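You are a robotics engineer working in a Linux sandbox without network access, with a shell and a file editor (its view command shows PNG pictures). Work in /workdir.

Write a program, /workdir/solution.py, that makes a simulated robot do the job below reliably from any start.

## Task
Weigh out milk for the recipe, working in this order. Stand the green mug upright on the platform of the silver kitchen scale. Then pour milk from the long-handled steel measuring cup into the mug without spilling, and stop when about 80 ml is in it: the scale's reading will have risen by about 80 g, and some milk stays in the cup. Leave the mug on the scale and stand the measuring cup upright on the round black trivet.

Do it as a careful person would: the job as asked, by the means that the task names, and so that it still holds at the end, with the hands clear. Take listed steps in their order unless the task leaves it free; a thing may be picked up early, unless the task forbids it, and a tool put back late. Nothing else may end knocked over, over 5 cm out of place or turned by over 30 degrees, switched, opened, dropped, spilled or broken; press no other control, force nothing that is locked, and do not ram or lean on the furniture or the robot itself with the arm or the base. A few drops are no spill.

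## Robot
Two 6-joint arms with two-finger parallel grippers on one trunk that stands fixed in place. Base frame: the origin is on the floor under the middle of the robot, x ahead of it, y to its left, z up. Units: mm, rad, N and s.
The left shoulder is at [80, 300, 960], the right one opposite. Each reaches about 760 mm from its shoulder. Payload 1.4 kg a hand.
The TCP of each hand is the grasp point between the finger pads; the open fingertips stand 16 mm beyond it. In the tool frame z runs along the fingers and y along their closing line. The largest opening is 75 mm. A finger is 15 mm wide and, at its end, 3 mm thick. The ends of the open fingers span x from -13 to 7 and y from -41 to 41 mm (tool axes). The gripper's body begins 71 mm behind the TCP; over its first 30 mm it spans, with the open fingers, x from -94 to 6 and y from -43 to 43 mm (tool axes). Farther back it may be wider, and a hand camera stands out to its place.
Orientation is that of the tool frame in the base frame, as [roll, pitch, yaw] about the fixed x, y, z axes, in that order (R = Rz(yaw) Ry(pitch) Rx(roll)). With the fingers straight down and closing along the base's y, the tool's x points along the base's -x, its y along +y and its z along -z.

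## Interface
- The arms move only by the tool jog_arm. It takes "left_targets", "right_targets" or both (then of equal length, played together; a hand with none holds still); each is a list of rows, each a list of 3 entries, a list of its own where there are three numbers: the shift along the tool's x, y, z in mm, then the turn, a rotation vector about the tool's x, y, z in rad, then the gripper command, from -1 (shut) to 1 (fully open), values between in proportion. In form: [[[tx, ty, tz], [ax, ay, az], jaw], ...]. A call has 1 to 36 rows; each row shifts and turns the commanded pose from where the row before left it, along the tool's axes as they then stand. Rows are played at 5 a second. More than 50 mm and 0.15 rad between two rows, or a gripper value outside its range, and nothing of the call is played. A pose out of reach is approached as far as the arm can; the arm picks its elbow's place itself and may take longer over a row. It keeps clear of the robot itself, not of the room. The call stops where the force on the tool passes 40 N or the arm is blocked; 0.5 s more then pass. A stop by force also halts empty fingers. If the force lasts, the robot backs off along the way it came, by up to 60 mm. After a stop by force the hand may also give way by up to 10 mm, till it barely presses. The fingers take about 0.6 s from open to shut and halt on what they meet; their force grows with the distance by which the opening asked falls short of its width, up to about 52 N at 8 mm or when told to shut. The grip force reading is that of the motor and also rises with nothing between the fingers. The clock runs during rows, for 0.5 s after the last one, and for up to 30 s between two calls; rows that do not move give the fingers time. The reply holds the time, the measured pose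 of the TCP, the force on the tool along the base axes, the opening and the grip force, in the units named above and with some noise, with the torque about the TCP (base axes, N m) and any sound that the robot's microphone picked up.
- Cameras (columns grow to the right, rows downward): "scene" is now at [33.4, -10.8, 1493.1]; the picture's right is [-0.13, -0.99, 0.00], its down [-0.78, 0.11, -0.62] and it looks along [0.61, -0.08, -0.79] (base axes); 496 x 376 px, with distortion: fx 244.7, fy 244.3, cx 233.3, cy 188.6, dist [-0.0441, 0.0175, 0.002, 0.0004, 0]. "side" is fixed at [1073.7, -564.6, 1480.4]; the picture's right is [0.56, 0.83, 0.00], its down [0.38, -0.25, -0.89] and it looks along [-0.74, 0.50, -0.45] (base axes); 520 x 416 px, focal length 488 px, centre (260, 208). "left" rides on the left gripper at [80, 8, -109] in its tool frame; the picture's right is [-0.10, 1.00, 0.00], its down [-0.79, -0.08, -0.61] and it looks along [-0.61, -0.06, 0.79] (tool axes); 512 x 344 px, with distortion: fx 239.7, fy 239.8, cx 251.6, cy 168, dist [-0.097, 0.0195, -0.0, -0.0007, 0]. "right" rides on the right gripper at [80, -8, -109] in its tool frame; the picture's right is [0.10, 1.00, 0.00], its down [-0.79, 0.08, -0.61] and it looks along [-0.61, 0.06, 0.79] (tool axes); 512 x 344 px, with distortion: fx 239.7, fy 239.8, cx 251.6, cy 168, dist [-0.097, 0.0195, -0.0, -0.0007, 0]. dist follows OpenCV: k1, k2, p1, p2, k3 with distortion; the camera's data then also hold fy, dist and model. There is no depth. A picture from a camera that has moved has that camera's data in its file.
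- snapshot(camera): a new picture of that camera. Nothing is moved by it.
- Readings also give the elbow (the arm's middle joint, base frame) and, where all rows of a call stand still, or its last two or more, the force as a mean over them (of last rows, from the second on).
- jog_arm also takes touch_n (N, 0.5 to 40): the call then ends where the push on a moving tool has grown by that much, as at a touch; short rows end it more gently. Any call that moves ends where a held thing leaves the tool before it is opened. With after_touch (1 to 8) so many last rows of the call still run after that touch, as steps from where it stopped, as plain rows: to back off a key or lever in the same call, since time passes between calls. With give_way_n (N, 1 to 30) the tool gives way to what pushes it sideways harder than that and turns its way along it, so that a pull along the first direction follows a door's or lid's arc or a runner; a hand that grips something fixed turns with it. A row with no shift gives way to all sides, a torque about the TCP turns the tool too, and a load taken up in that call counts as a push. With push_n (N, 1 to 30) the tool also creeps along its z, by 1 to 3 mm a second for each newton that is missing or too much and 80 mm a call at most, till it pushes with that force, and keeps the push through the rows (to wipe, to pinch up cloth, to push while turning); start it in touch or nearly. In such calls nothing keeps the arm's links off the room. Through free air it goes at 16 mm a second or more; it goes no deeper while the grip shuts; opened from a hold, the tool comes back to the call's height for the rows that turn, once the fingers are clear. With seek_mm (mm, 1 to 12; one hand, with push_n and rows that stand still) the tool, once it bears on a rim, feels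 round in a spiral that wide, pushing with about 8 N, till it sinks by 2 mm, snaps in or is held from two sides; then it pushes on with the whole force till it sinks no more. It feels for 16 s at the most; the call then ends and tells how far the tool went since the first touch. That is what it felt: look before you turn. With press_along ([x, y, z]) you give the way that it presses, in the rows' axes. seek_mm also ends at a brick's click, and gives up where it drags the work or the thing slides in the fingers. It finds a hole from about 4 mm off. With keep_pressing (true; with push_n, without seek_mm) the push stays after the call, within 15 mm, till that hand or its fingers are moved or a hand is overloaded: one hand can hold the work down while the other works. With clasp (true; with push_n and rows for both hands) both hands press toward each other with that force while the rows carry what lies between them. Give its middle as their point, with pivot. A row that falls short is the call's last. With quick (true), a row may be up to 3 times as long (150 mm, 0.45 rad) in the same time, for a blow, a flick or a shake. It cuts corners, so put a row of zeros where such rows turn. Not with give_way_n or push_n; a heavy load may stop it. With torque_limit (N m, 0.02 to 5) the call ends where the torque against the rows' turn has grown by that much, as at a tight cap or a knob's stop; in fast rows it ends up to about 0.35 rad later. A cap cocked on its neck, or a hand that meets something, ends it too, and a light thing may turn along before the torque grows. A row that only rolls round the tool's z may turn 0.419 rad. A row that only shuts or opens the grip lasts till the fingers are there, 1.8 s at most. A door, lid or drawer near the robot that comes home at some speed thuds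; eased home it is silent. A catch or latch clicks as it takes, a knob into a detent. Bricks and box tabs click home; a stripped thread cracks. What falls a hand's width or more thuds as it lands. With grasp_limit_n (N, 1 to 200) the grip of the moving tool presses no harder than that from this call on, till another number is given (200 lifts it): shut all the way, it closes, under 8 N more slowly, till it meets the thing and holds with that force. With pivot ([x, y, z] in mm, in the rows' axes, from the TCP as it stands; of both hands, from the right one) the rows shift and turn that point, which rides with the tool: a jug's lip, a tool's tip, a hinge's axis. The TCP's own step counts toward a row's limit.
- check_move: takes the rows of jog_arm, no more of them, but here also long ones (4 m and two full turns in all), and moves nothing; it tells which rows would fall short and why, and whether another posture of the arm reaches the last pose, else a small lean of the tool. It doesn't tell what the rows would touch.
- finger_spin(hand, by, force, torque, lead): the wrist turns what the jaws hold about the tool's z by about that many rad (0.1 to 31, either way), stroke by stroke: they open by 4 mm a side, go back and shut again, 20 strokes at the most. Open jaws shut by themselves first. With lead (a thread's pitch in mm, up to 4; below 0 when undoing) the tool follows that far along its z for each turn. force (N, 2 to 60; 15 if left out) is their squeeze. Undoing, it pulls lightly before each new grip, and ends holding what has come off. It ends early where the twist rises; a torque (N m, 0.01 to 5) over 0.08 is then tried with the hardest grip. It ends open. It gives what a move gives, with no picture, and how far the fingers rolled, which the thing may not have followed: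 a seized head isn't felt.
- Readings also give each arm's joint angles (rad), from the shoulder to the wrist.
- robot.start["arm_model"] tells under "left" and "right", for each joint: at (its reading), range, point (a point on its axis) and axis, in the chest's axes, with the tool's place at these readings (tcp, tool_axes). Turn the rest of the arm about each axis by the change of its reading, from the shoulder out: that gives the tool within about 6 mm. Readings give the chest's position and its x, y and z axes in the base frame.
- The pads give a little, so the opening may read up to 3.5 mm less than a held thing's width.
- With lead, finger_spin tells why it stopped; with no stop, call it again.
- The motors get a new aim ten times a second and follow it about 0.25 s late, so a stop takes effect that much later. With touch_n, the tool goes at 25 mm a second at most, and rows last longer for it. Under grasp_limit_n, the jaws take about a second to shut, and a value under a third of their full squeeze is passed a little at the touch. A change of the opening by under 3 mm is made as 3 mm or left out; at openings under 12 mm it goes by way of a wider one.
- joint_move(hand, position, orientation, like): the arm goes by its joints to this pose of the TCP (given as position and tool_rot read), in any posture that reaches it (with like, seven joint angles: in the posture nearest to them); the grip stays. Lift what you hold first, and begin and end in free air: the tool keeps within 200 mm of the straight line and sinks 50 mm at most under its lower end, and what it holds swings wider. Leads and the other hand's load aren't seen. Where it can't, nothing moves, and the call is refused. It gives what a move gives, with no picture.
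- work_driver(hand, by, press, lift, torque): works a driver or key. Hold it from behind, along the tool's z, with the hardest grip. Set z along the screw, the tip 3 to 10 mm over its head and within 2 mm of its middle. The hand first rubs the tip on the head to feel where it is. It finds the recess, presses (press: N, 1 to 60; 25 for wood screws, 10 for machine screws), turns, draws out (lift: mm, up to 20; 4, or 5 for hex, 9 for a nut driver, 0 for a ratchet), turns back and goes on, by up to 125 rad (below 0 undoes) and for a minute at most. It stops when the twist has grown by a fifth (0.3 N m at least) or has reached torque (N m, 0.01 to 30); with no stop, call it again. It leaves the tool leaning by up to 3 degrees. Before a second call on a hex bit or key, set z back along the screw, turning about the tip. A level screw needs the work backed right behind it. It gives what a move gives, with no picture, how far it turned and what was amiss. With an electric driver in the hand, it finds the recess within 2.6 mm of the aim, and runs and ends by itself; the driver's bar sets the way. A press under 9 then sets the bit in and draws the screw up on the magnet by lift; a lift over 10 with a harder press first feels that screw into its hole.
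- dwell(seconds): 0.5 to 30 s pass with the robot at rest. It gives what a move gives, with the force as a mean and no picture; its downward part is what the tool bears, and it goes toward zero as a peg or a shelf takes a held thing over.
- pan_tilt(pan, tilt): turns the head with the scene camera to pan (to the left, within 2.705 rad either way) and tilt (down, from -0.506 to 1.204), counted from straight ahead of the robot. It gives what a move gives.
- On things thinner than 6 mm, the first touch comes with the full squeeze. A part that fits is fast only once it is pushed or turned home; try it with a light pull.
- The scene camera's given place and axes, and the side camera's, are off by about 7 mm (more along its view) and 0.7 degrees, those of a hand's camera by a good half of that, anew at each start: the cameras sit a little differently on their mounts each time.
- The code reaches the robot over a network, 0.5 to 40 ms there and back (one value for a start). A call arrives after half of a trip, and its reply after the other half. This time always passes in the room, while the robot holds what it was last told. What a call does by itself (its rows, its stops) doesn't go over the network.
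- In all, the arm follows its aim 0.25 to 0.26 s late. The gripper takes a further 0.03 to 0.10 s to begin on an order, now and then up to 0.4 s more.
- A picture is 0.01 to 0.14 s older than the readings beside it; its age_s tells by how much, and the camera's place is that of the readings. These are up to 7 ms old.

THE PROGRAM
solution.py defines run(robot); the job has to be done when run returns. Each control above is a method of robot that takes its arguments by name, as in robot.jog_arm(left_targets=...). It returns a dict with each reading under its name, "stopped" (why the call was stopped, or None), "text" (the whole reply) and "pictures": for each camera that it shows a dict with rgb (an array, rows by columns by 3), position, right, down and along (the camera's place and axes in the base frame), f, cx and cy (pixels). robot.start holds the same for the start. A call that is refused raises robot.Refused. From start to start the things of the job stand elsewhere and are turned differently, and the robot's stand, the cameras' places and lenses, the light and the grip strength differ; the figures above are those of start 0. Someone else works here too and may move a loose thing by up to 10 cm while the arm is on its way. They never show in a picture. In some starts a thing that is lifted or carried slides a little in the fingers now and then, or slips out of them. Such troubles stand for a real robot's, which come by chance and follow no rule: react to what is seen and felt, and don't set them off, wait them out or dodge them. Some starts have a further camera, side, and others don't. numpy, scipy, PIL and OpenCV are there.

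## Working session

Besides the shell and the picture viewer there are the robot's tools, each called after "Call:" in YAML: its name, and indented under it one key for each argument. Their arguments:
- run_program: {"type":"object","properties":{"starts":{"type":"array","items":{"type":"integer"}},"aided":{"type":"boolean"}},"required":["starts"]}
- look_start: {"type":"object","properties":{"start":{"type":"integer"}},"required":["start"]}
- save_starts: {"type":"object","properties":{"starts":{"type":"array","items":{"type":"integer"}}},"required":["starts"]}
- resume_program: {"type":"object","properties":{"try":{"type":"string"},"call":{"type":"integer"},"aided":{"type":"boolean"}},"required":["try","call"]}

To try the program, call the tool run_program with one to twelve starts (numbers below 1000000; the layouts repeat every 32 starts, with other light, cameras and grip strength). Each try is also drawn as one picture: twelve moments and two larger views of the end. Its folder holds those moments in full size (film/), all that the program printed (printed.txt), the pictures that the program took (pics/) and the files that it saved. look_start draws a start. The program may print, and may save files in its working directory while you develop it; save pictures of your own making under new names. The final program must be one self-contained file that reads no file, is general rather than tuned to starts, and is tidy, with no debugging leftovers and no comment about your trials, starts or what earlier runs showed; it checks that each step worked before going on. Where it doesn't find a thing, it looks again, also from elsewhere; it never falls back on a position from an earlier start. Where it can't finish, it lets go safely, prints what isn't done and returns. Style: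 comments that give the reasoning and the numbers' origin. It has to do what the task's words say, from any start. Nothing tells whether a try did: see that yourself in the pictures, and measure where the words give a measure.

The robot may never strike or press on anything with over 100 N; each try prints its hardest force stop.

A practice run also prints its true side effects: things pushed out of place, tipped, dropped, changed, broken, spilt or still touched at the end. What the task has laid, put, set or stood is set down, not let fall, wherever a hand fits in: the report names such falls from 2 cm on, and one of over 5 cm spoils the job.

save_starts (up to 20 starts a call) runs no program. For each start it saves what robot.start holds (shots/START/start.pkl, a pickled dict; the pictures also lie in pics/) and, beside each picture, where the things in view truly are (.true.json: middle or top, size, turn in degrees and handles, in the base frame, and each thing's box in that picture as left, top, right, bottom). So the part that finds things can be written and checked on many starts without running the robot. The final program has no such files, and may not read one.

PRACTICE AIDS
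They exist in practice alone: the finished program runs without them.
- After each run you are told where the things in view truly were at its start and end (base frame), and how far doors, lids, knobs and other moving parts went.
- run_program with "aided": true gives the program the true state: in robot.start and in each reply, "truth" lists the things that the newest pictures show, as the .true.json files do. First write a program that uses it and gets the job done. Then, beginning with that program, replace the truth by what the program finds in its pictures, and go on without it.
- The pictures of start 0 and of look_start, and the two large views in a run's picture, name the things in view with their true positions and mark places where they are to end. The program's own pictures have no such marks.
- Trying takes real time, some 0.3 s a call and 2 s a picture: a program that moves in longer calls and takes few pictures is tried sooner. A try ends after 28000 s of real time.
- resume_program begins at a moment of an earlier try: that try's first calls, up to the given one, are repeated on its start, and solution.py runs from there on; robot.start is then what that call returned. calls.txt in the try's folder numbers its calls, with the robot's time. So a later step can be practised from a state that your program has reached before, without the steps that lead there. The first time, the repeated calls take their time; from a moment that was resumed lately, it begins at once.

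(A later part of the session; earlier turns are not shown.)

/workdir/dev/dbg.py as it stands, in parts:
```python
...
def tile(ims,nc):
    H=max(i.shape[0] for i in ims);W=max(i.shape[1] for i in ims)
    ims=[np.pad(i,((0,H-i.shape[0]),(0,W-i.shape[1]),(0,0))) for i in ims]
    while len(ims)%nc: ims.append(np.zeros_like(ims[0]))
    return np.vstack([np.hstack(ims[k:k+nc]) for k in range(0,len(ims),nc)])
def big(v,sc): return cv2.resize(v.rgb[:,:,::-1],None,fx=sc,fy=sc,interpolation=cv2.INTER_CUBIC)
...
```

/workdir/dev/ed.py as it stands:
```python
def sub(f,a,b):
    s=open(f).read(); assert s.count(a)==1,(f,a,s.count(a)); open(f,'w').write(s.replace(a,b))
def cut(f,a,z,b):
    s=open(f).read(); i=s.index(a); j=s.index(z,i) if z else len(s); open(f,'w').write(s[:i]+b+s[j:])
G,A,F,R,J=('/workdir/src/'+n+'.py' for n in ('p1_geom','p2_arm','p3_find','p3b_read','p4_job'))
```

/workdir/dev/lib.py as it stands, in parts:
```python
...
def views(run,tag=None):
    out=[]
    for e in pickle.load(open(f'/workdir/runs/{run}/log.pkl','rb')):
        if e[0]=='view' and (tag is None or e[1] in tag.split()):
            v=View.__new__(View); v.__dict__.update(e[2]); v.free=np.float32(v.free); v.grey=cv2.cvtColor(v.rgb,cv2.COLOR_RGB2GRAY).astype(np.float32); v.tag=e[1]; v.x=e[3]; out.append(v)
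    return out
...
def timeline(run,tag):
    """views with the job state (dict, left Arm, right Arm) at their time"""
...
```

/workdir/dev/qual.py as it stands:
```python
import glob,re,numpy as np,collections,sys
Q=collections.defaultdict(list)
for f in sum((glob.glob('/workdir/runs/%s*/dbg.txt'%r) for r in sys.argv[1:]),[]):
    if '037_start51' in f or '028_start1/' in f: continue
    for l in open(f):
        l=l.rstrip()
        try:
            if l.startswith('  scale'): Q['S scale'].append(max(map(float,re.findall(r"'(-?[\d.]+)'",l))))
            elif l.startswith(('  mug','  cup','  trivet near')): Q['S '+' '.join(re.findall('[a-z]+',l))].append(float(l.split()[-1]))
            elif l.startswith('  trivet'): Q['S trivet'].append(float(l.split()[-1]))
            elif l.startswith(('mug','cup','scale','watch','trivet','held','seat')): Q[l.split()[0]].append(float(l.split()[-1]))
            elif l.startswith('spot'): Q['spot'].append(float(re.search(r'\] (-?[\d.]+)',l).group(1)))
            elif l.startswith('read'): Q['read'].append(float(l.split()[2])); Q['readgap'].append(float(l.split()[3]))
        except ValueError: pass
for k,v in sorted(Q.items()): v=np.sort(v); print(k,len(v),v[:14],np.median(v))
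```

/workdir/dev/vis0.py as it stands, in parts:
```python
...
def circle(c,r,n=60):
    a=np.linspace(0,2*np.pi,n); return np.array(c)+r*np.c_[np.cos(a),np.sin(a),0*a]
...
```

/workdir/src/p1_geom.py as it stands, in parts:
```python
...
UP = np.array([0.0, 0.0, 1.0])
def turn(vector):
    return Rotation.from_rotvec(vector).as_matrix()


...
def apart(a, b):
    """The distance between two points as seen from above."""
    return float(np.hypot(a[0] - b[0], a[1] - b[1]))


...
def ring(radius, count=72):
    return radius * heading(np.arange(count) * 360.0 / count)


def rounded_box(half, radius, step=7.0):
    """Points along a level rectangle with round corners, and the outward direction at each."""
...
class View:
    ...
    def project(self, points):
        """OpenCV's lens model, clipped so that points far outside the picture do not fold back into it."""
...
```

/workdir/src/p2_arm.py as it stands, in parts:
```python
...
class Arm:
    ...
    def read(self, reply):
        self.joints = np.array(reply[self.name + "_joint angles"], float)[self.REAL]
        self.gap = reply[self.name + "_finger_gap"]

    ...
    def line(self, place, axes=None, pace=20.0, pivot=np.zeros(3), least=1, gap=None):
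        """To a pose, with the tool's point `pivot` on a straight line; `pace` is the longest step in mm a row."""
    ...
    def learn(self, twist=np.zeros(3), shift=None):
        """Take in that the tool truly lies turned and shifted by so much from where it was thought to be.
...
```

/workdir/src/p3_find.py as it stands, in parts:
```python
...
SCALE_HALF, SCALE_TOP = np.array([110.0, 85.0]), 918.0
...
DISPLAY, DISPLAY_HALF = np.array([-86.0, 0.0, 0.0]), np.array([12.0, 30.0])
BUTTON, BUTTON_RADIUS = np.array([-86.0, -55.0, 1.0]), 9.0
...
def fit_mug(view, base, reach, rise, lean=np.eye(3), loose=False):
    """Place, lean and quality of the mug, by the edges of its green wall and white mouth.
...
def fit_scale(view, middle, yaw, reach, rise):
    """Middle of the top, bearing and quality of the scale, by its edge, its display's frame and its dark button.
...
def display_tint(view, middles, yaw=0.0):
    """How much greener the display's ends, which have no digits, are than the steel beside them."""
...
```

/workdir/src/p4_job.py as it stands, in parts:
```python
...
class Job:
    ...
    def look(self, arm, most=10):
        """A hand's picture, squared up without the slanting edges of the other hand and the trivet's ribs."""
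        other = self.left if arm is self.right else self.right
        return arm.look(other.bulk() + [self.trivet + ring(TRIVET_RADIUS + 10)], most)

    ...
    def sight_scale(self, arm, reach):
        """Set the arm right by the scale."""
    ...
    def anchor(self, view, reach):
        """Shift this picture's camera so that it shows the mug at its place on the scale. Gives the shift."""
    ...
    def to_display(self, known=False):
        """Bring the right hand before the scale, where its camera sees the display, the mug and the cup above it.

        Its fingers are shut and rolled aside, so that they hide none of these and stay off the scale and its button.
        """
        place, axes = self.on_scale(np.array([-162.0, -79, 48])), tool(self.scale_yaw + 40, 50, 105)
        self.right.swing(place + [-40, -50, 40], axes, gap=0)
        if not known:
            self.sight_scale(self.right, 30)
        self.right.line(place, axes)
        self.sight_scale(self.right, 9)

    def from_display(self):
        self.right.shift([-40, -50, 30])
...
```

```bash
cd /workdir && cat src/p1_geom.py
```

```text
"""Weigh out milk: the mug onto the scale, 80 g of milk into it, the measuring cup onto the trivet.

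The head camera finds the four things. The arms' readings are some millimetres and degrees off, so each hand steers
by its own camera: the room's straight edges give its true turn, and the thing that it works on its true place.
The left hand pours while the right hand's camera watches the cup over the mug and reads the scale's display.
The work goes in rounds: each begins with free hands and a fresh look, and does the first step that is still open.

Lengths are in mm, in the base frame. Bearings, tilts and rolls are in degrees, joint angles and rotation vectors
in rad. A thing's place is the middle of its base, and its lean the rotation from upright. The quality of a fit is
about the share of the outline that the picture shows: 0.6 to 1 on the thing itself, far less on anything else.
"""
import itertools

import cv2
import numpy as np
from scipy.optimize import least_squares, minimize
from scipy.spatial.transform import Rotation

# ---------------------------------------------------------------------------------------------------- Geometry

UP = np.array([0.0, 0.0, 1.0])


def turn(vector):
    return Rotation.from_rotvec(vector).as_matrix()


def turn_of(matrix):
    return Rotation.from_matrix(matrix).as_rotvec()


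def unit(vectors):
    return vectors / (np.linalg.norm(vectors, axis=-1, keepdims=True) + 1e-12)


def heading(degrees):
    """The level unit vector of a bearing."""
    a = np.radians(degrees)
    return np.stack([np.cos(a), np.sin(a), np.zeros_like(a)], -1)


def bearing(vector):
    return float(np.degrees(np.arctan2(vector[1], vector[0])))


def wrap(degrees):
    return (degrees + 180.0) % 360.0 - 180.0


def at_height(point, z):
    return np.array([point[0], point[1], z], float)


def apart(a, b):
    """The distance between two points as seen from above."""
    return float(np.hypot(a[0] - b[0], a[1] - b[1]))


def tool(yaw, tilt, roll):
    """Tool axes: the fingers lean by `tilt` from straight down toward the bearing `yaw`.

    With no roll the camera is under the hand; a roll of 90 brings it to the hand's left.
    """
    yaw, tilt, roll = np.radians([yaw, tilt, roll])
    return turn(UP * yaw) @ turn([0, -tilt, 0]) @ np.diag([-1.0, 1.0, -1.0]) @ turn(UP * roll)


def grid(*axes):
    """All combinations of these values, one a row."""
    return np.stack(np.meshgrid(*axes, indexing="ij"), -1).reshape(-1, len(axes))


def span(half, step):
    """Steps from -half to half."""
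    count = int(round(half / step))
    return np.arange(-count, count + 1) * float(step)


def ring(radius, count=72):
    return radius * heading(np.arange(count) * 360.0 / count)


def rounded_box(half, radius, step=7.0):
    """Points along a level rectangle with round corners, and the outward direction at each."""
    points, outward = [], []
    for side in range(4):
        normal, along = heading(90.0 * side), heading(90.0 * side + 90)
        out, wide = half[side % 2], half[1 - side % 2] - radius
        straight = np.tile(normal, (len(span(wide, step)), 1)), span(wide, step)
        corner = heading(90.0 * side + np.array([22.0, 45.0, 68.0])), np.full(3, wide)
        for normals, places in (straight, corner):
            points.append((out - radius) * normal + places[:, None] * along + radius * normals)
            outward.append(normals)
    return np.vstack(points), np.vstack(outward)


# ---------------------------------------------------------------------------------------------------- Pictures

class View:
    """One picture with its camera. `free` is zero where something known blocks the sight."""

    def __init__(self, picture):
        self.rgb = np.asarray(picture["rgb"])
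        self.grey = cv2.cvtColor(self.rgb, cv2.COLOR_RGB2GRAY).astype(np.float32)
        self.free = np.ones(self.grey.shape, np.float32)
        self.place = np.array(picture["position"], float)
        axes = np.array([picture["right"], picture["down"], picture["along"]], float).T
        self.axes = Rotation.from_matrix(axes).as_matrix()
        self.focal = np.array([picture["f"], picture.get("fy", picture["f"])], float)
        self.middle = np.array([picture["cx"], picture["cy"]], float)
        self.dist = np.array(picture.get("dist", np.zeros(5)), float)

    def project(self, points):
        """OpenCV's lens model, clipped so that points far outside the picture do not fold back into it."""
        local = (points - self.place) @ self.axes
        depth = np.maximum(local[..., 2], 1e-3)
        x, y = local[..., 0] / depth, local[..., 1] / depth
        k1, k2, p1, p2, k3 = self.dist
        r2 = np.minimum(x * x + y * y, 3.0)
        gain = 1 + r2 * (k1 + r2 * (k2 + r2 * k3))
        x, y = np.clip(x, -9, 9), np.clip(y, -9, 9)
        u = x * gain + 2 * p1 * x * y + p2 * (r2 + 2 * x * x)
        v = y * gain + 2 * p2 * x * y + p1 * (r2 + 2 * y * y)
        return np.stack([u, v], -1) * self.focal + self.middle

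    def rays(self, pixels):
        (fx, fy), (cx, cy) = self.focal, self.middle
        matrix = np.array([[fx, 0, cx], [0, fy, cy], [0, 0, 1]])
        flat = cv2.undistortPoints(np.array(pixels, float).reshape(-1, 1, 2), matrix, self.dist)[:, 0]
        return unit(np.c_[flat, np.ones(len(flat))] @ self.axes.T)

    def swing(self, rotation, about):
        self.place = about + rotation @ (self.place - about)
        self.axes = rotation @ self.axes

    def hide(self, points, margin):
        """Leave out of all fits what lies behind the hull of these points, and `margin` pixels around it."""
        points = points[(points - self.place) @ self.axes[:, 2] > 5]
        if len(points):
            hull = cv2.convexHull(np.int32(self.project(points)))
            cv2.fillConvexPoly(self.free, hull, 0.0)
            cv2.polylines(self.free, [hull], True, 0.0, 2 * margin)


def shade(view):
    """Brightness by its square root, which evens out light and shadow; a step of 1 is a faint but real edge."""
    return np.sqrt(view.grey) / 0.6


def greenness(view):
    """Green beyond red and blue. The kitchen is mostly grey, so its median takes out colour cast and exposure."""
    colours = view.rgb / np.median(view.rgb[::4, ::4] / (view.grey[::4, ::4, None] + 1.0), (0, 1))
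    red, green, blue = np.moveaxis(np.float32(colours), -1, 0)
    return (green - (red + blue) / 2) * 110 / np.median(view.grey)


def sample(image, pixels):
    """The image's values at these pixels, of any array shape; zero outside it."""
    flat = np.float32(pixels).reshape(-1, 2)
    count = len(flat)
    # remap takes fewer than 32768 rows and columns, so the list is folded.
    flat = np.pad(flat, ((0, -count % 1024), (0, 0))).reshape(-1, 1024, 2)
    values = cv2.remap(image, flat, None, cv2.INTER_LINEAR)
    return values.reshape(-1, *image.shape[2:])[:count].reshape(pixels.shape[:-1] + image.shape[2:])


def line_segments(view):
    """Straight edges in the picture: the normal of each one's plane of sight, its middle ray and its length."""
    # The detector misses thin lines such as the tiles' joints unless the picture is doubled.
    big = cv2.resize(np.uint8(view.grey), None, fx=2, fy=2, interpolation=cv2.INTER_CUBIC)
    found = cv2.createLineSegmentDetector(cv2.LSD_REFINE_STD, 0.6).detect(big)[0]
    if found is None:
        return None
    ends = found.reshape(-1, 2, 2) / 2 - 0.25
    length = np.linalg.norm(ends[:, 0] - ends[:, 1], axis=1)
    used = (length > 9) & (sample(view.free, ends.mean(1)) > 0.5)
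    if used.sum() < 10:
        return None
    a, b = view.rays(ends[used, 0]), view.rays(ends[used, 1])
    return unit(np.cross(a, b)), unit(a + b), length[used]


def square_up(view, most):
    """The turn of the camera that makes the room's edges run along the base's axes, or None where it is unsure.

    The robot stands square to the counter, whose edges, tiles and cupboard doors all run along those axes.
    The turn is sought within `most` degrees about each axis.
    """
    segments = line_segments(view)
    if segments is None:
        return None
    normal, middle, length = segments

    def skew(turns):
        """The angle in the picture between each segment and each of the three axes."""
        axes = np.swapaxes(turn(turns), -1, -2)
        return (normal @ axes) / np.sqrt(np.maximum(1 - (middle @ axes) ** 2, 0.02))

    # First the segments vote, each by its length, with a tolerance of about a degree.
    turns = np.radians(grid(*[span(most, 1)] * 3))
    votes = np.exp(-0.5 * (np.abs(skew(turns)).min(-1) / 0.02) ** 2) @ np.minimum(length, 40)
    best = turns[votes.argmax()]
    # Then least squares on the segments that clearly follow one axis; their ends are good to a quarter pixel.
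    sigma, rows = np.hypot(0.25 / length, 0.002), np.arange(len(length))
    for gate in (6, 4, 3):
        error = np.abs(skew(best))
        axis = error.argmin(1)
        used = (error[rows, axis] < gate * sigma + 0.005) & (np.sort(error, 1)[:, 1] > 0.05)
        fit = least_squares(lambda w: np.r_[(skew(w)[rows, axis] / sigma)[used], w / 0.05], best, loss="cauchy")
        best = fit.x
    dbg(" sq", np.degrees(best), "%.2f" % np.degrees(np.linalg.eigvalsh(fit.jac.T @ fit.jac).min() ** -0.5), used.sum())
    # Sure means good to 0.01 rad about every axis.
    sure = np.linalg.eigvalsh(fit.jac.T @ fit.jac).min() > 0.01 ** -2
    return best if sure and np.abs(best).max() < np.radians(most) else None


class Outline:
    """Edges of a thing, as points about its place, each with its outward side and the edge's direction.

    The image is to be higher inside the edge than outside, unless `either` allows both.
    """

    def __init__(self, image, points, outward, along=None, either=False):
        self.image, self.points, self.either = np.float32(image), points, either
        self.outward = np.broadcast_to(outward, points.shape)
        self.along = np.cross(UP, self.outward) if along is None else np.broadcast_to(along, points.shape)

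    def counter(self, view, about, blur):
        """A function that counts, for places of the thing near `about`, the points on an edge and those in sight."""
        smooth = cv2.GaussianBlur(self.image, (0, 0), blur)
        gradient = np.dstack([cv2.Sobel(smooth, cv2.CV_32F, 1, 0), cv2.Sobel(smooth, cv2.CV_32F, 0, 1)]) / 8 * blur
        pixels = view.project(about + self.points)
        normal = (view.project(about + self.points + unit(self.along)) - pixels)[:, ::-1] * [1, -1]
        outward = view.project(about + self.points + unit(self.outward)) - pixels
        normal = unit(normal) * np.sign(np.sum(normal * outward, 1, keepdims=True))

        def count(points):
            at = view.project(points)
            slope, seen = sample(gradient, at), sample(view.free, at)
            fall = -np.sum(slope * normal, -1)
            # tanh lets a faint edge count nearly as much as a strong one; speckle cancels out by its direction.
            if self.either:
                square = np.sum(slope * slope, -1) + 1e-6
                found = np.tanh(np.sqrt(square)) * (2 * fall * fall / square - 1)
            else:
                found = np.tanh(fall)
            return np.sum(found * seen, -1), seen.sum(-1)
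        return count


def climb(score, start):
    """The nearest maximum of a function of lengths, to a tenth of a millimetre, and its value."""
    simplex = np.vstack([start, start + 2.0 * np.eye(len(start))])
    best = minimize(lambda x: -score(x), start, method="Nelder-Mead",
                    options=dict(initial_simplex=simplex, xatol=0.1, fatol=1e-3))
    return best.x, -best.fun


def fit_outlines(view, outlines, guess, reach, rise, step=3.0, blurs=(3.0, 2.0, 1.0), hinges=()):
    """Place, turn and quality of the outlines where the picture has these edges.

    They slide on a grid by up to `reach` sideways and `rise` in height over a blurred picture, and are then refined
    on ever sharper ones, where they may also turn a little about the axes listed in `hinges`.
    """
    every = np.vstack([outline.points for outline in outlines])
    centre = every.mean(0)

    def scorer(about, blur):
        counts = [outline.counter(view, about, blur) for outline in outlines]

        def score(places, rotation=np.eye(3)):
            found, seen = np.sum([count(places[..., None, :] + centre + (outline.points - centre) @ rotation.T)
                                  for count, outline in zip(counts, outlines)], 0)
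            # Up to 40 % of the outline may be hidden at no cost.
            return found / np.maximum(seen, 0.6 * len(every))
        return score

    places = guess + grid(span(reach, step), span(reach, step), span(rise, step))
    coarse = scorer(guess, blurs[0])
    scores = np.concatenate([coarse(part) for part in np.array_split(places, len(places) // 2000 + 1)])
    # Turns are counted in hundredths of a radian, which move an outline about as much as a millimetre does.
    hinges = np.reshape(hinges, (-1, 3)) / 100
    state = np.r_[places[scores.argmax()], np.zeros(len(hinges))]
    free = (np.arange(len(state)) != 2) | (rise > 0)
    for blur in blurs[1:]:
        fine = scorer(state[:3], blur)

        def merit(values):
            state[free] = values
            return fine(state[:3], turn(state[3:] @ hinges)) - 1e-4 * state[3:] @ state[3:]
        state[free], quality = climb(merit, state[free])
    rotation = turn(state[3:] @ hinges)
    return state[:3] + centre - rotation @ centre, rotation, quality


def quality_of(fit):
    return fit[-1]


def surest(candidates):
    """Of pairs of a fit and the quality that it needs, the fit that exceeds its need by most, or None."""
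    fit, need = max(candidates, key=lambda pair: quality_of(pair[0]) - pair[1])
    dbg("   sure", [("%.2f" % quality_of(f), n) for f, n in candidates], fit[0])
    return fit if quality_of(fit) > need else None
```

```bash
cd /workdir && cat dev/dbg.py && cat > dev/t70.py <<'EOF'
exec(open('/workdir/dev/lib.py').read())
def dbg(*a): pass
vs=timeline('041_start102','scale')
ims=[]
for v in vs[2:6]:
    j=v.job; yaw=j['scale_yaw']; found=v.x['found']
    axes=turn(UP*np.radians(yaw)).T
    im=big(v,1.5)
    for pts,c in ((rounded_box(SCALE_HALF,16)[0],(0,0,255)),(DISPLAY+rounded_box(DISPLAY_HALF,2,6.)[0],(0,255,255)),(BUTTON+ring(9,24),(255,0,0))):
        for p in v.project(found+pts@axes): cv2.circle(im,tuple(np.int32(p*1.5)),1,c,-1)
    ims.append(im)
    for r in (30,36,45):
        f=fit_scale(v,j['scale'],yaw,r,24); print(r,(f[0]-j['scale']).round(1),round(f[1]-yaw,1),round(f[2],2), display_tint(v,f[0][None],f[1]))
cv2.imwrite('dev/a.png',tile(ims,2))
EOF
python3 dev/t70.py
```

```text
import pickle
np.set_printoptions(precision=2,suppress=True,linewidth=200)
def draw(im,cam,X,col,sc=1,closed=True):
    if closed: X=np.vstack([X,X[:1]])
    uv=cam.project(X); ok=((X-cam.place)@cam.axes[:,2]>10)&(np.abs(uv)<2000).all(1)
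    for i in range(len(uv)-1):
        if ok[i] and ok[i+1]: cv2.line(im,tuple(np.int32(((uv[i]+.5)*sc-.5)*16)),tuple(np.int32(((uv[i+1]+.5)*sc-.5)*16)),col,1,cv2.LINE_AA,4)
def rect(c,a,b):
    P=np.array([[a,b,0],[-a,b,0],[-a,-b,0],[a,-b,0],[a,b,0]])
    return np.array(c)+np.vstack([np.linspace(P[i],P[i+1],20) for i in range(4)])
def tile(ims,nc):
    H=max(i.shape[0] for i in ims);W=max(i.shape[1] for i in ims)
    ims=[np.pad(i,((0,H-i.shape[0]),(0,W-i.shape[1]),(0,0))) for i in ims]
    while len(ims)%nc: ims.append(np.zeros_like(ims[0]))
    return np.vstack([np.hstack(ims[k:k+nc]) for k in range(0,len(ims),nc)])
def big(v,sc): return cv2.resize(v.rgb[:,:,::-1],None,fx=sc,fy=sc,interpolation=cv2.INTER_CUBIC)
def rectify(cam,o,ex,ey,xr,yr,ppm):
    xs=np.arange(xr[0],xr[1],1/ppm); ys=np.arange(yr[0],yr[1],1/ppm)
    X=np.array(o)+xs[None,:,None]*np.array(ex)+ys[:,None,None]*np.array(ey)
    uv=cam.project(X).astype(np.float32)
    return cv2.remap(cam.rgb,uv[...,0],uv[...,1],cv2.INTER_CUBIC)
def gridim(im,xr,yr,ppm,step=10):
    im=im[:,:,::-1].copy(); ov=im.copy()
    for x in range(int(np.ceil(xr[0]/step))*step,int(xr[1]),step):
        u=int((x-xr[0])*ppm); cv2.line(ov,(u,0),(u,im.shape[0]),(0,0,255) if x==0 else (0,255,255),1)
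    for y in range(int(np.ceil(yr[0]/step))*step,int(yr[1]),step):
        v=int((y-yr[0])*ppm); cv2.line(ov,(0,v),(im.shape[1],v),(0,0,255) if y==0 else (0,255,255),1)
    im=cv2.addWeighted(im,0.8,ov,0.2,0)
    for x in range(int(np.ceil(xr[0]/step/2))*step*2,int(xr[1]),step*2): cv2.putText(im,str(x),(int((x-xr[0])*ppm),10),0,0.35,(0,0,255))
    for y in range(int(np.ceil(yr[0]/step/2))*step*2,int(yr[1]),step*2): cv2.putText(im,str(y),(0,int((y-yr[0])*ppm)),0,0.35,(0,0,255))
    return im
def hand_view(entry,name):
    _,tag,r,H=entry; v=View(r['pictures'][name]); h=H[name]
    p=np.array(h[name+'_position']); R=Rotation.from_euler('xyz',h[name+'_tool_rot']).as_matrix()
    for part in gripper_parts(h[name+'_finger_gap']): v.hide(p+part@R.T,8)
    return v,p,R
30 [-9.4  6.3  5.3] 0.8 0.57 [-1.23]
36 [-9.4  6.3  5.3] 0.8 0.57 [-1.23]
45 [-9.4  6.3  5.3] 0.8 0.57 [-1.23]
30 [31.5 -0.  -0.5] 1.4 0.69 [2.99]
36 [29.2 -0.4  0.7] 1.3 0.71 [3.25]
45 [29.2 -0.4  0.7] 1.3 0.71 [3.25]
30 [25.2  5.5  5. ] 0.4 0.59 [2.97]
36 [25.2  5.5  5. ] 0.4 0.59 [2.97]
45 [25.2  5.5  5. ] 0.4 0.59 [2.97]
30 [ 2.  -3.   1.9] 0.2 0.64 [8.89]
36 [ 2.  -3.   1.9] 0.2 0.64 [8.89]
45 [ 2.  -3.   1.9] 0.2 0.64 [8.89]
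```

View /workdir/dev/a.png

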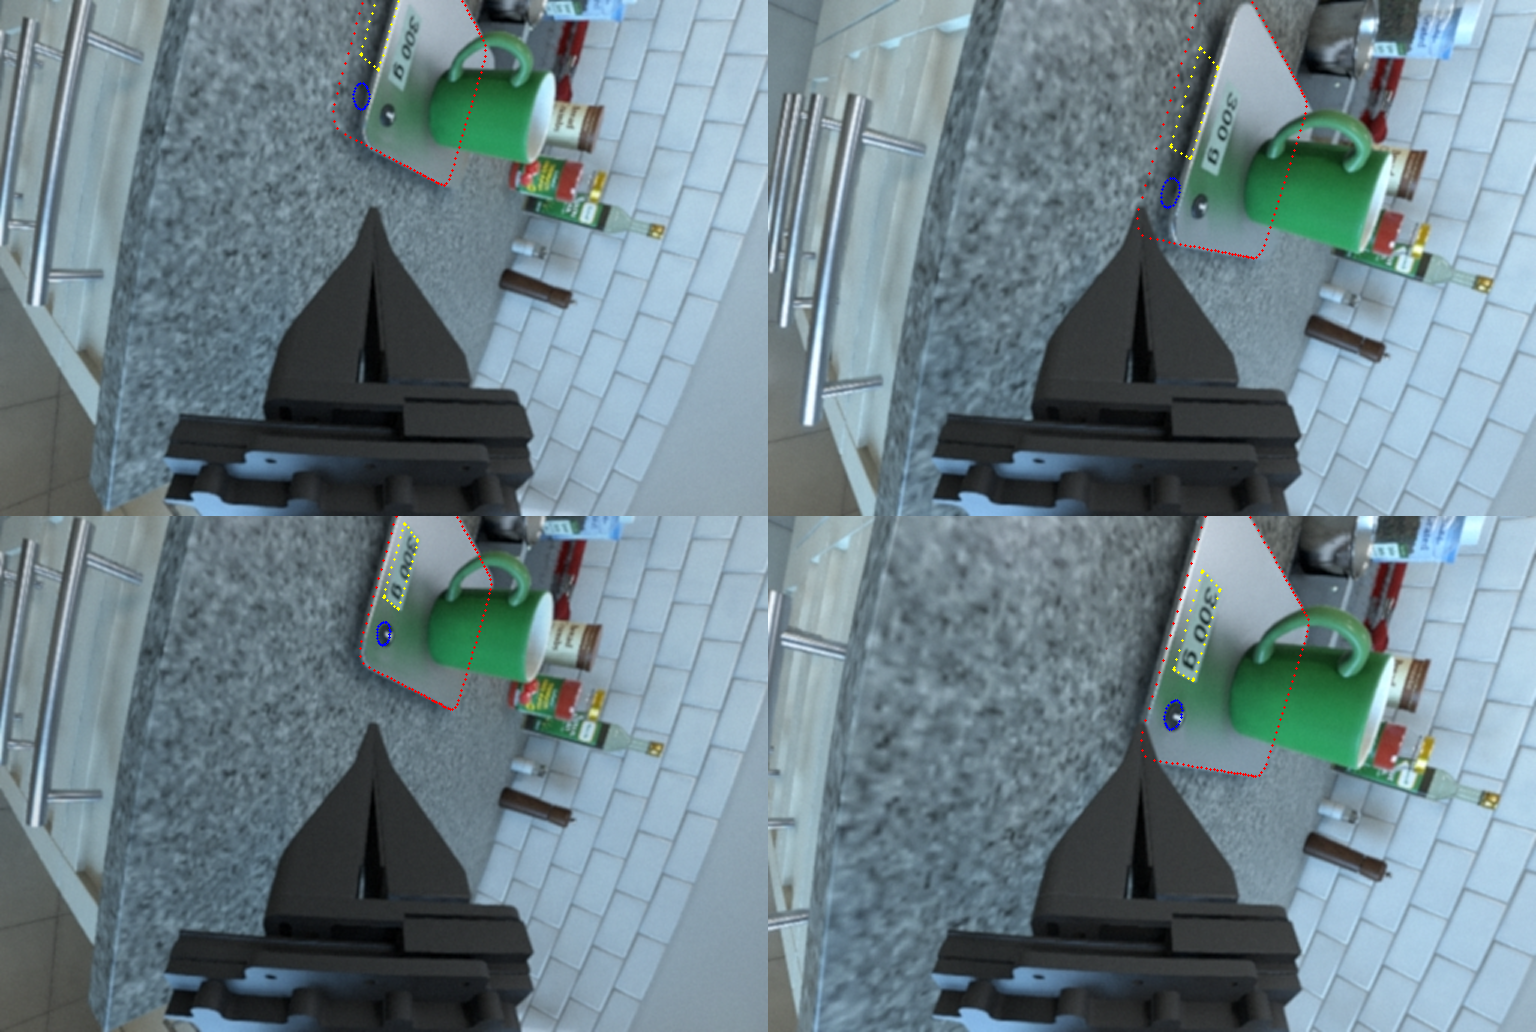

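```bash
cd /workdir && ls runs | sed 's/_start.*//' | sort | uniq -c | tail -12; nproc; cat > dev/t71.py <<'EOF'
import sys,os
exec(open('/workdir/dev/lib.py').read())
def dbg(*a): pass
from multiprocessing import Pool
def one(run):
    out=[]
    try: vs=timeline(run,'scale')
    except Exception as e: return [run+' ERR '+repr(e)]
    for k,v in enumerate(vs):
        j=v.job; yaw=j['scale_yaw']; found=v.x['found']
        f=fit_scale(v,found,yaw,3,3)
        alts=[]
        for d in ([-33,0,0],[33,0,0],[0,30,0],[0,-30,0],[-20,0,15],[20,0,-15],[-20,0,-15],[20,0,15]):
            g=fit_scale(v,found+d,yaw,15,15)
            if np.linalg.norm(g[0]-f[0])>15: alts.append(g)
        g=max(alts,key=quality_of) if alts else (f[0],0,0)
        on=apart(j['mug'],j['scale'])<60
        s=''
        if on:
            w=copy.deepcopy(v); w.free[:]=1
            m=fit_mug(w,j['mug'],35,35); s='mug %s %.2f'%((m[0]-j['mug']-(f[0]-j['scale'])).round(0),m[2])
        out.append('%s %d on%d q %.2f alt %.2f margin %.2f %s %s'%(run,k,on,f[2],g[2],f[2]-g[2],(g[0]-f[0]).round(0),s))
    return out
runs=sorted(r for r in os.listdir('/workdir/runs') if r[:3] in sys.argv[1:])
with Pool(os.cpu_count()) as p:
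    for o in p.imap(one,runs):
        for l in o: print(l)
EOF
OMP_NUM_THREADS=1 timeout 550 python3 dev/t71.py 041 037 036 035 > dev/t71.txt 2>&1; wc -l dev/t71.txt; sort -k9 -n dev/t71.txt | head -40
```

```text
      1 030
      1 031
      1 032
      1 033
      1 034
      1 035
      1 036
     10 037
      1 038
      1 039
      1 040
     12 041
2
99 dev/t71.txt
041_start102 3 on1 q 0.55 alt 0.71 margin -0.16 [31. -1. -0.] mug [44.  1.  1.] 0.82
041_start102 2 on1 q 0.57 alt 0.57 margin -0.00 [32. -0.  1.] mug [41.  2.  2.] 0.84
041_start102 4 on1 q 0.59 alt 0.56 margin 0.03 [-34.   1.   0.] mug [4. 2. 3.] 0.84
037_start38 1 on1 q 0.70 alt 0.62 margin 0.08 [-37.  -1.   1.] mug [-3.  2.  3.] 0.88
037_start61 1 on1 q 0.68 alt 0.58 margin 0.10 [-37.  -0.   1.] mug [2. 3. 3.] 0.87
037_start61 3 on1 q 0.68 alt 0.58 margin 0.10 [-36.   0.   1.] mug [3. 0. 3.] 0.87
041_start104 1 on1 q 0.68 alt 0.57 margin 0.11 [-34.   1.  -1.] mug [3. 3. 1.] 0.87
041_start106 1 on1 q 0.69 alt 0.58 margin 0.11 [-39.  -0.   3.] mug [2. 1. 4.] 0.93
037_start43 1 on1 q 0.69 alt 0.57 margin 0.12 [-33.   1.  -2.] mug [-4.  1.  2.] 0.90
037_start74 1 on1 q 0.72 alt 0.60 margin 0.12 [-38.  -0.   2.] mug [-2.  2.  4.] 0.91
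041_start101 1 on1 q 0.67 alt 0.55 margin 0.12 [-35.   1.  -1.] mug [0. 2. 2.] 0.87
041_start99 1 on1 q 0.69 alt 0.57 margin 0.12 [-36.   0.  -0.] mug [3. 1. 2.] 0.85
037_start35 1 on1 q 0.68 alt 0.55 margin 0.14 [-35.   0.  -0.] mug [2. 2. 2.] 0.84
037_start42 1 on1 q 0.72 alt 0.58 margin 0.14 [-38.   1.   2.] mug [-0.  2.  3.] 0.92
037_start44 1 on1 q 0.75 alt 0.62 margin 0.14 [-38.  -0.   2.] mug [-3.  3.  4.] 0.92
037_start46 1 on1 q 0.70 alt 0.57 margin 0.14 [-36.  -1.   1.] mug [2. 1. 1.] 0.88
037_start74 2 on1 q 0.67 alt 0.53 margin 0.14 [-16. -11.  11.] mug [-0.  2.  3.] 0.92
041_start103 1 on1 q 0.72 alt 0.59 margin 0.14 [-38.  -1.   3.] mug [-8.  1.  5.] 0.92
037_start38 2 on1 q 0.63 alt 0.48 margin 0.15 [  9.  22. -18.] mug [-1.  1.  2.] 0.86
037_start43 2 on1 q 0.67 alt 0.51 margin 0.16 [-12.  -8.   8.] mug [-3.  1.  3.] 0.92
037_start44 3 on1 q 0.73 alt 0.57 margin 0.16 [ 20.  13. -13.] mug [1. 2. 2.] 0.87
037_start61 2 on1 q 0.64 alt 0.48 margin 0.16 [-11.  -7.   7.] mug [3. 4. 3.] 0.87
037_start61 4 on1 q 0.64 alt 0.48 margin 0.16 [-32.   2.  -1.] mug [5. 0. 2.] 0.88
041_start100 2 on1 q 0.74 alt 0.58 margin 0.16 [-35.   0.  -1.] mug [-2.  2.  2.] 0.93
041_start106 2 on1 q 0.67 alt 0.52 margin 0.16 [-11.  -8.   7.] mug [3. 1. 3.] 0.91
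041_start107 2 on1 q 0.67 alt 0.51 margin 0.16 [-13.  -9.   9.] mug [-1.  1.  2.] 0.92
041_start98 1 on1 q 0.70 alt 0.55 margin 0.16 [-37.   0.   1.] mug [0. 3. 3.] 0.86
037_start35 2 on1 q 0.65 alt 0.48 margin 0.17 [-31.   1.  -1.] mug [3. 0. 1.] 0.80
037_start46 2 on1 q 0.65 alt 0.48 margin 0.17 [-31.   1.  -2.] mug [ 3. -0.  1.] 0.86
037_start53 3 on1 q 0.65 alt 0.48 margin 0.17 [-35.  -1.   1.] mug [-0.  1.  2.] 0.82
041_start102 5 on1 q 0.64 alt 0.47 margin 0.17 [-33.   1.   1.] mug [5. 1. 2.] 0.85
041_start105 1 on1 q 0.71 alt 0.54 margin 0.17 [-34.   1.  -1.] mug [-1.  1.  3.] 0.92
041_start96 2 on1 q 0.70 alt 0.53 margin 0.17 [-11.  -8.   7.] mug [1. 2. 3.] 0.91
041_start106 0 on0 q 0.67 alt 0.48 margin 0.18 [-12. -11.  14.] 
041_start107 1 on1 q 0.77 alt 0.58 margin 0.18 [-35.  -0.  -1.] mug [-4.  1.  4.] 0.90
041_start99 2 on1 q 0.67 alt 0.48 margin 0.18 [-31.   1.  -1.] mug [ 3. -1.  2.] 0.85
037_start61 5 on1 q 0.67 alt 0.48 margin 0.19 [-13. -11.   9.] mug [ 5. -1.  2.] 0.82
041_start101 2 on1 q 0.66 alt 0.47 margin 0.19 [-31.   1.  -1.] mug [2. 2. 2.] 0.84
041_start104 2 on1 q 0.66 alt 0.47 margin 0.19 [-32.   1.  -0.] mug [3. 1. 2.] 0.83
037_start38 3 on1 q 0.68 alt 0.48 margin 0.20 [-12. -11.   9.] mug [-1.  2.  2.] 0.80
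```

```bash
cd /workdir && python3 - <<'EOF'
exec(open('/workdir/dev/ed.py').read())
sub(J,'''        if not known:
            self.sight_scale(self.right, 30)
        self.right.line(place, axes)
        self.sight_scale(self.right, 9)
''','''        if not known:
            # From this low, the shadow under the scale's edge can pass for its display, so the mug is sought first.
            self.right.learn(shift=self.anchor(self.look(self.right), 35))
        self.right.line(place, axes)
        self.sight_scale(self.right, 12)
''')
EOF
cat dev/t47.py; python3 dev/t47.py 041; python3 dev/qual.py 041
```

```text
exec(open('/workdir/dev/lib.py').read())
import sys,os
ims=[]
for d in sorted(sum((glob.glob('/workdir/runs/%s*'%r) for r in sys.argv[1:]),[])):
    run=os.path.basename(d); v=timeline(run,'scene')[-1]
    c=v.job['scale']; im=rectify(v,c,[0,-1,0],[-1,0,0],(-170,130),(-220,130),0.9)[:,:,::-1].copy(); cv2.putText(im,run,(4,14),0,0.45,(0,255,255)); ims.append(im)
cv2.imwrite('/workdir/dev/a.png',tile(ims,6))
S mug 39 [0.66 0.72 0.76 0.76 0.78 0.79 0.81 0.82 0.82 0.82 0.82 0.82 0.83 0.83] 0.84
cup 36 [0.5  0.56 0.57 0.59 0.65 0.65 0.66 0.68 0.7  0.72 0.73 0.77 0.8  0.81] 0.84
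held 24 [0.7  0.74 0.79 0.79 0.8  0.82 0.83 0.83 0.83 0.83 0.84 0.84 0.87 0.87] 0.855
mug 40 [0.06 0.19 0.53 0.72 0.74 0.75 0.78 0.78 0.81 0.82 0.82 0.82 0.83 0.83] 0.86
read 228 [0.587 0.595 0.608 0.9   0.9   0.902 0.905 0.906 0.907 0.907 0.909 0.909
 0.91  0.911] 0.949
readgap 228 [0.001 0.001 0.002 0.004 0.005 0.006 0.007 0.009 0.01  0.013 0.013 0.013
 0.013 0.014] 0.06
scale 52 [0.55 0.57 0.59 0.64 0.65 0.66 0.67 0.67 0.67 0.67 0.67 0.67 0.68 0.68] 0.73
seat 43 [0.64 0.65 0.67 0.69 0.69 0.7  0.71 0.71 0.72 0.73 0.74 0.76 0.77 0.78] 0.91
spot 237 [0.44 0.5  0.55 0.56 0.57 0.58 0.58 0.59 0.6  0.61 0.61 0.61 0.61 0.62] 0.74
trivet 12 [0.63 0.65 0.66 0.66 0.67 0.68 0.69 0.69 0.71 0.72 0.72 0.72] 0.685
watch 48 [0.6  0.62 0.64 0.65 0.66 0.66 0.68 0.71 0.71 0.73 0.74 0.77 0.78 0.78] 0.84
```

View /workdir/dev/a.png

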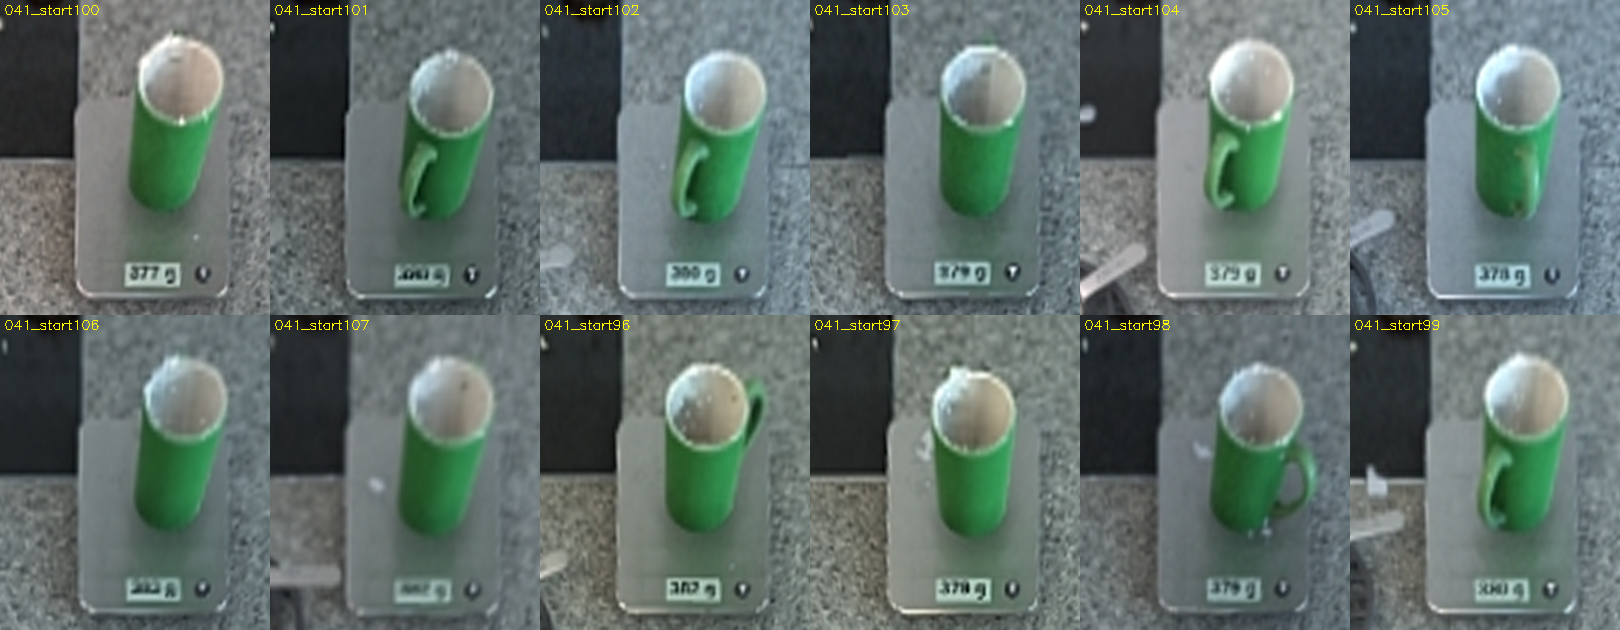

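```bash
cd /workdir && ls runs/041_start99 runs/041_start99/film; grep -n "cup\|shut\|lift\|tip\|read" runs/041_start99/dbg.txt | head -30; grep -n "cup\|shut\|lift\|tip\|read" runs/041_start104/dbg.txt | head -30; cat > dev/t72.py <<'EOF'
exec(open('/workdir/dev/lib.py').read())
import sys
run=sys.argv[1]
vs=timeline(run,'scene scale watch cup spot trivet')
j=vs[-1].job; c=j['scale']
ims=[]
k0=[i for i,v in enumerate(vs) if v.tag=='cup'][0]
for v in vs[k0-2:k0+10]+vs[-4:]:
    im=big(v,0.8); cv2.putText(im,v.tag,(4,14),0,0.45,(0,255,255)); ims.append(im)
cv2.imwrite('/workdir/dev/a.png',tile(ims,4))
EOF
python3 dev/t72.py 041_start99
```

```text
runs/041_start99:
calls.txt
dbg.txt
film
film.png
log.pkl
pics
printed.txt
solution.py

runs/041_start99/film:
00_0s.png
01_15s.png
02_30s.png
03_51s.png
04_69s.png
05_95s.png
06_106s.png
07_139s.png
08_169s.png
09_202s.png
10_229s.png
11_254s.png
34:read 300 0.949 0.063
38:cup [-2.7  8.7  8.4] 0.92
40:cup [-1.6 -0.8 -2.4] 0.89
42:cup [-1.7 -1.8 -2.1] 0.77
43:at cup [-0.7 -1.2  0.3]
44:at cup [-0.5 -0.9 -0.3]
45:at cup [-0.2  0.8  0.1]
46:shut 2.2 [0.1 1.1 0.8]
47:lift 2.2 [ 1.7 -0.1  3. ]
59:read 300 0.965 0.067
61:tip 13.0
62:read 300 0.966 0.070
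64:tip 16.0
65:read 300 0.952 0.069
67:tip 19.0
68:read 300 0.970 0.067
70:tip 22.0
71:read 300 0.959 0.066
73:tip 25.0
74:read 300 0.969 0.067
76:tip 28.0
77:read 300 0.968 0.067
79:tip 31.0
80:read 305 0.949 0.058
82:tip 34.0
83:read 316 0.970 0.023
85:tip 37.0
86:read 327 0.965 0.070
88:tip 40.0
89:read 339 0.955 0.024
34:read 300 0.927 0.064
39:cup [-3.8  6.4  8.9] 0.93
41:cup [-2.5 -2.4 -3.6] 0.83
43:cup [ 1.4 -1.6 -2.8] 0.50
44:at cup [-0.6 -1.2 -0.8]
45:at cup [-0.6 -0.8  0.9]
46:at cup [-0.9  0.9 -0.6]
47:shut 2.3 [-0.2  0.5  2.5]
48:lift 2.3 [ 0.2 -0.6  3.1]
60:read 300 0.948 0.067
62:tip 13.0
63:read 300 0.949 0.065
65:tip 16.0
66:read 300 0.950 0.066
68:tip 19.0
69:read 300 0.948 0.068
71:tip 22.0
72:read 300 0.947 0.067
74:tip 25.0
75:read 300 0.949 0.067
77:tip 28.0
78:read 300 0.949 0.068
80:tip 31.0
81:read 304 0.942 0.065
83:tip 34.0
84:read 316 0.936 0.015
86:tip 37.0
87:read 327 0.952 0.070
89:tip 40.0
90:read 339 0.929 0.020
```

View /workdir/dev/a.png

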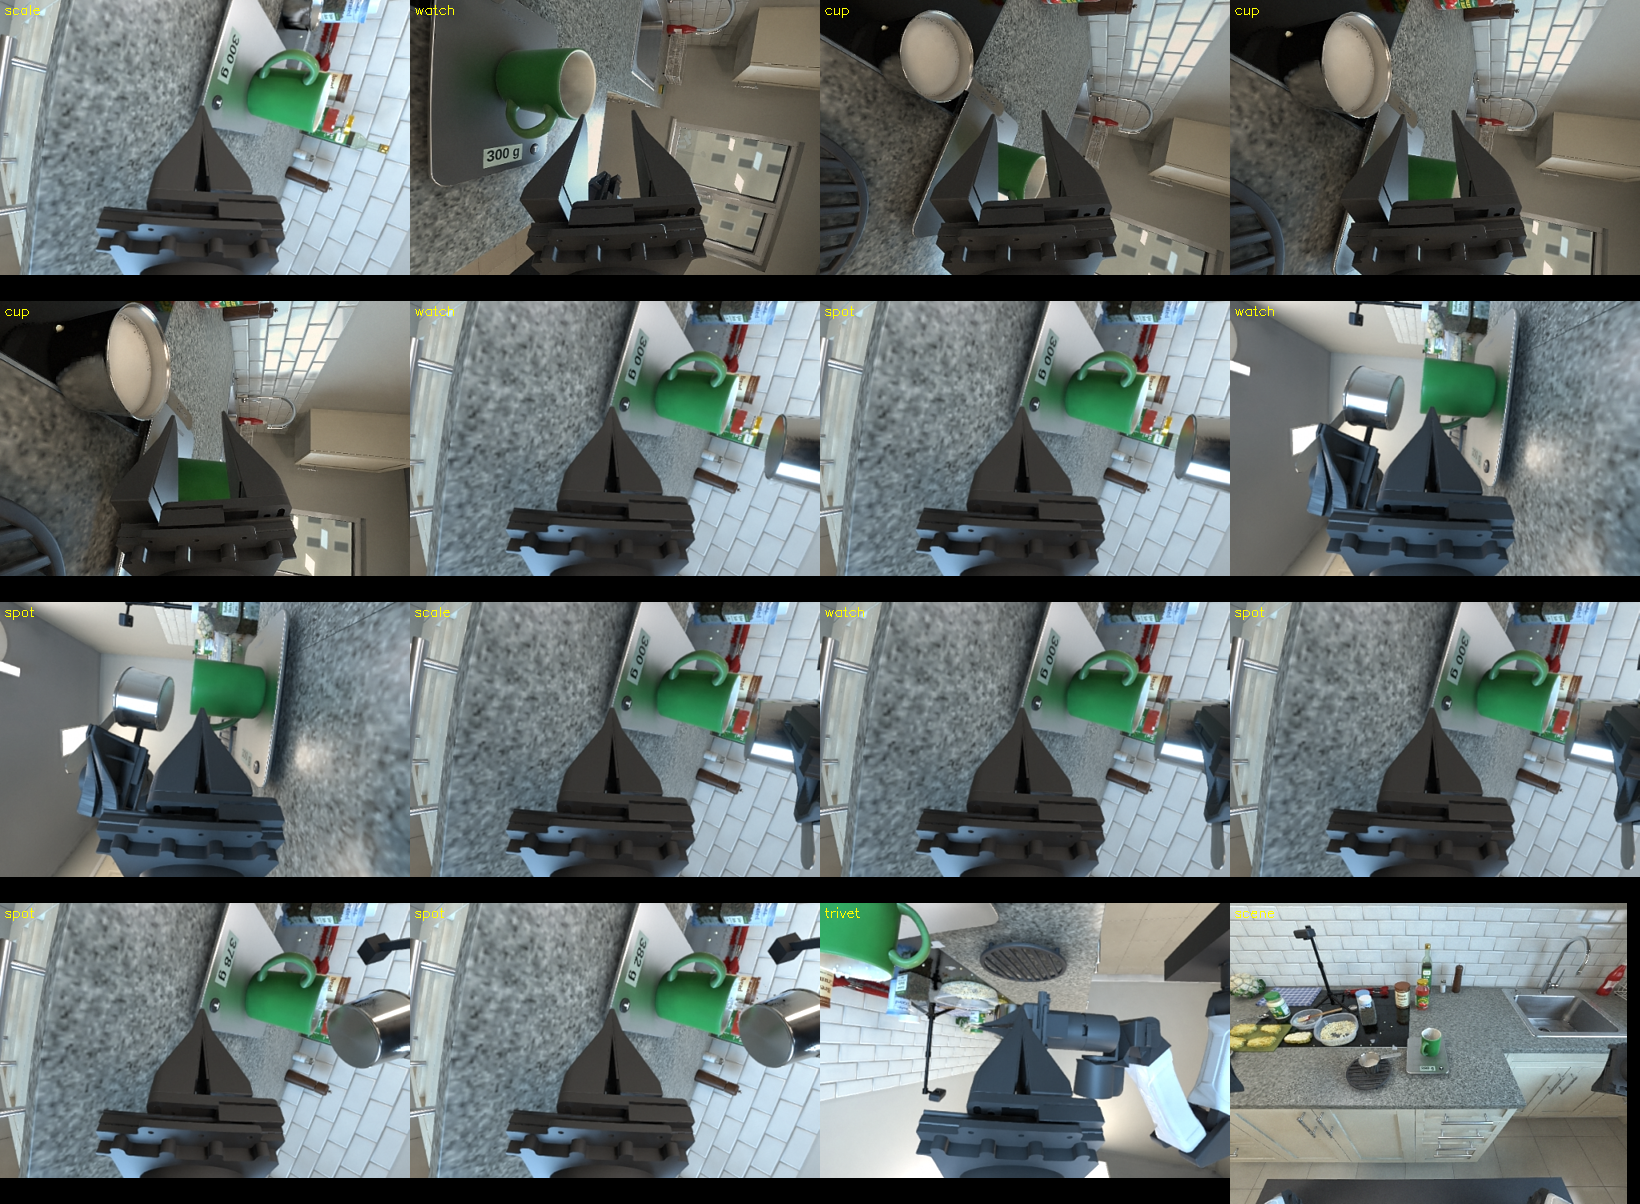

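```bash
cd /workdir && python3 - <<'EOF'
import cv2,glob,numpy as np
fs=sorted(glob.glob('runs/041_start99/film/*'))
ims=[cv2.imread(f) for f in fs]; print(ims[0].shape)
ims=[cv2.resize(i,None,fx=800/i.shape[1],fy=800/i.shape[1]) for i in ims[5:11]]
cv2.imwrite('dev/a.png',np.vstack([np.hstack(ims[k:k+2]) for k in (0,2,4)]))
EOF
grep -n "" runs/041_start99/calls.txt | sed -n 45,90p | cut -c1-150
```

```text
(400, 640, 3)
45:45 84.9 s snapshot
46:46 86.8 s jog_arm
47:47 86.8 s snapshot
48:48 88.2 s jog_arm
49:49 88.2 s snapshot
50:50 91.7 s jog_arm
51:51 94.8 s jog_arm
52:52 95.6 s jog_arm
53:53 96.3 s jog_arm
54:54 98.2 s jog_arm
55:55 98.9 s jog_arm
56:56 99.6 s jog_arm
57:57 100.3 s jog_arm
58:58 102.0 s jog_arm
59:59 103.4 s jog_arm
60:60 105.7 s jog_arm
61:61 111.0 s jog_arm
62:62 118.2 s jog_arm
63:63 118.2 s snapshot
64:64 121.7 s jog_arm
65:65 121.7 s snapshot
66:66 124.1 s jog_arm
67:67 124.8 s jog_arm
68:68 126.5 s jog_arm
69:69 131.0 s jog_arm
70:70 138.7 s jog_arm
71:71 139.7 s jog_arm
72:72 141.4 s jog_arm
73:73 141.4 s snapshot
74:74 143.3 s jog_arm
75:75 151.1 s jog_arm
76:76 152.0 s jog_arm
77:77 156.6 s jog_arm
78:78 158.3 s jog_arm
79:79 158.3 s snapshot
80:80 160.2 s jog_arm
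81:81 160.2 s snapshot
82:82 161.9 s jog_arm
83:83 161.9 s snapshot
84:84 163.6 s jog_arm
85:85 163.6 s snapshot
86:86 165.3 s jog_arm
87:87 165.3 s snapshot
88:88 167.0 s jog_arm
89:89 167.0 s snapshot
90:90 168.8 s jog_arm
```

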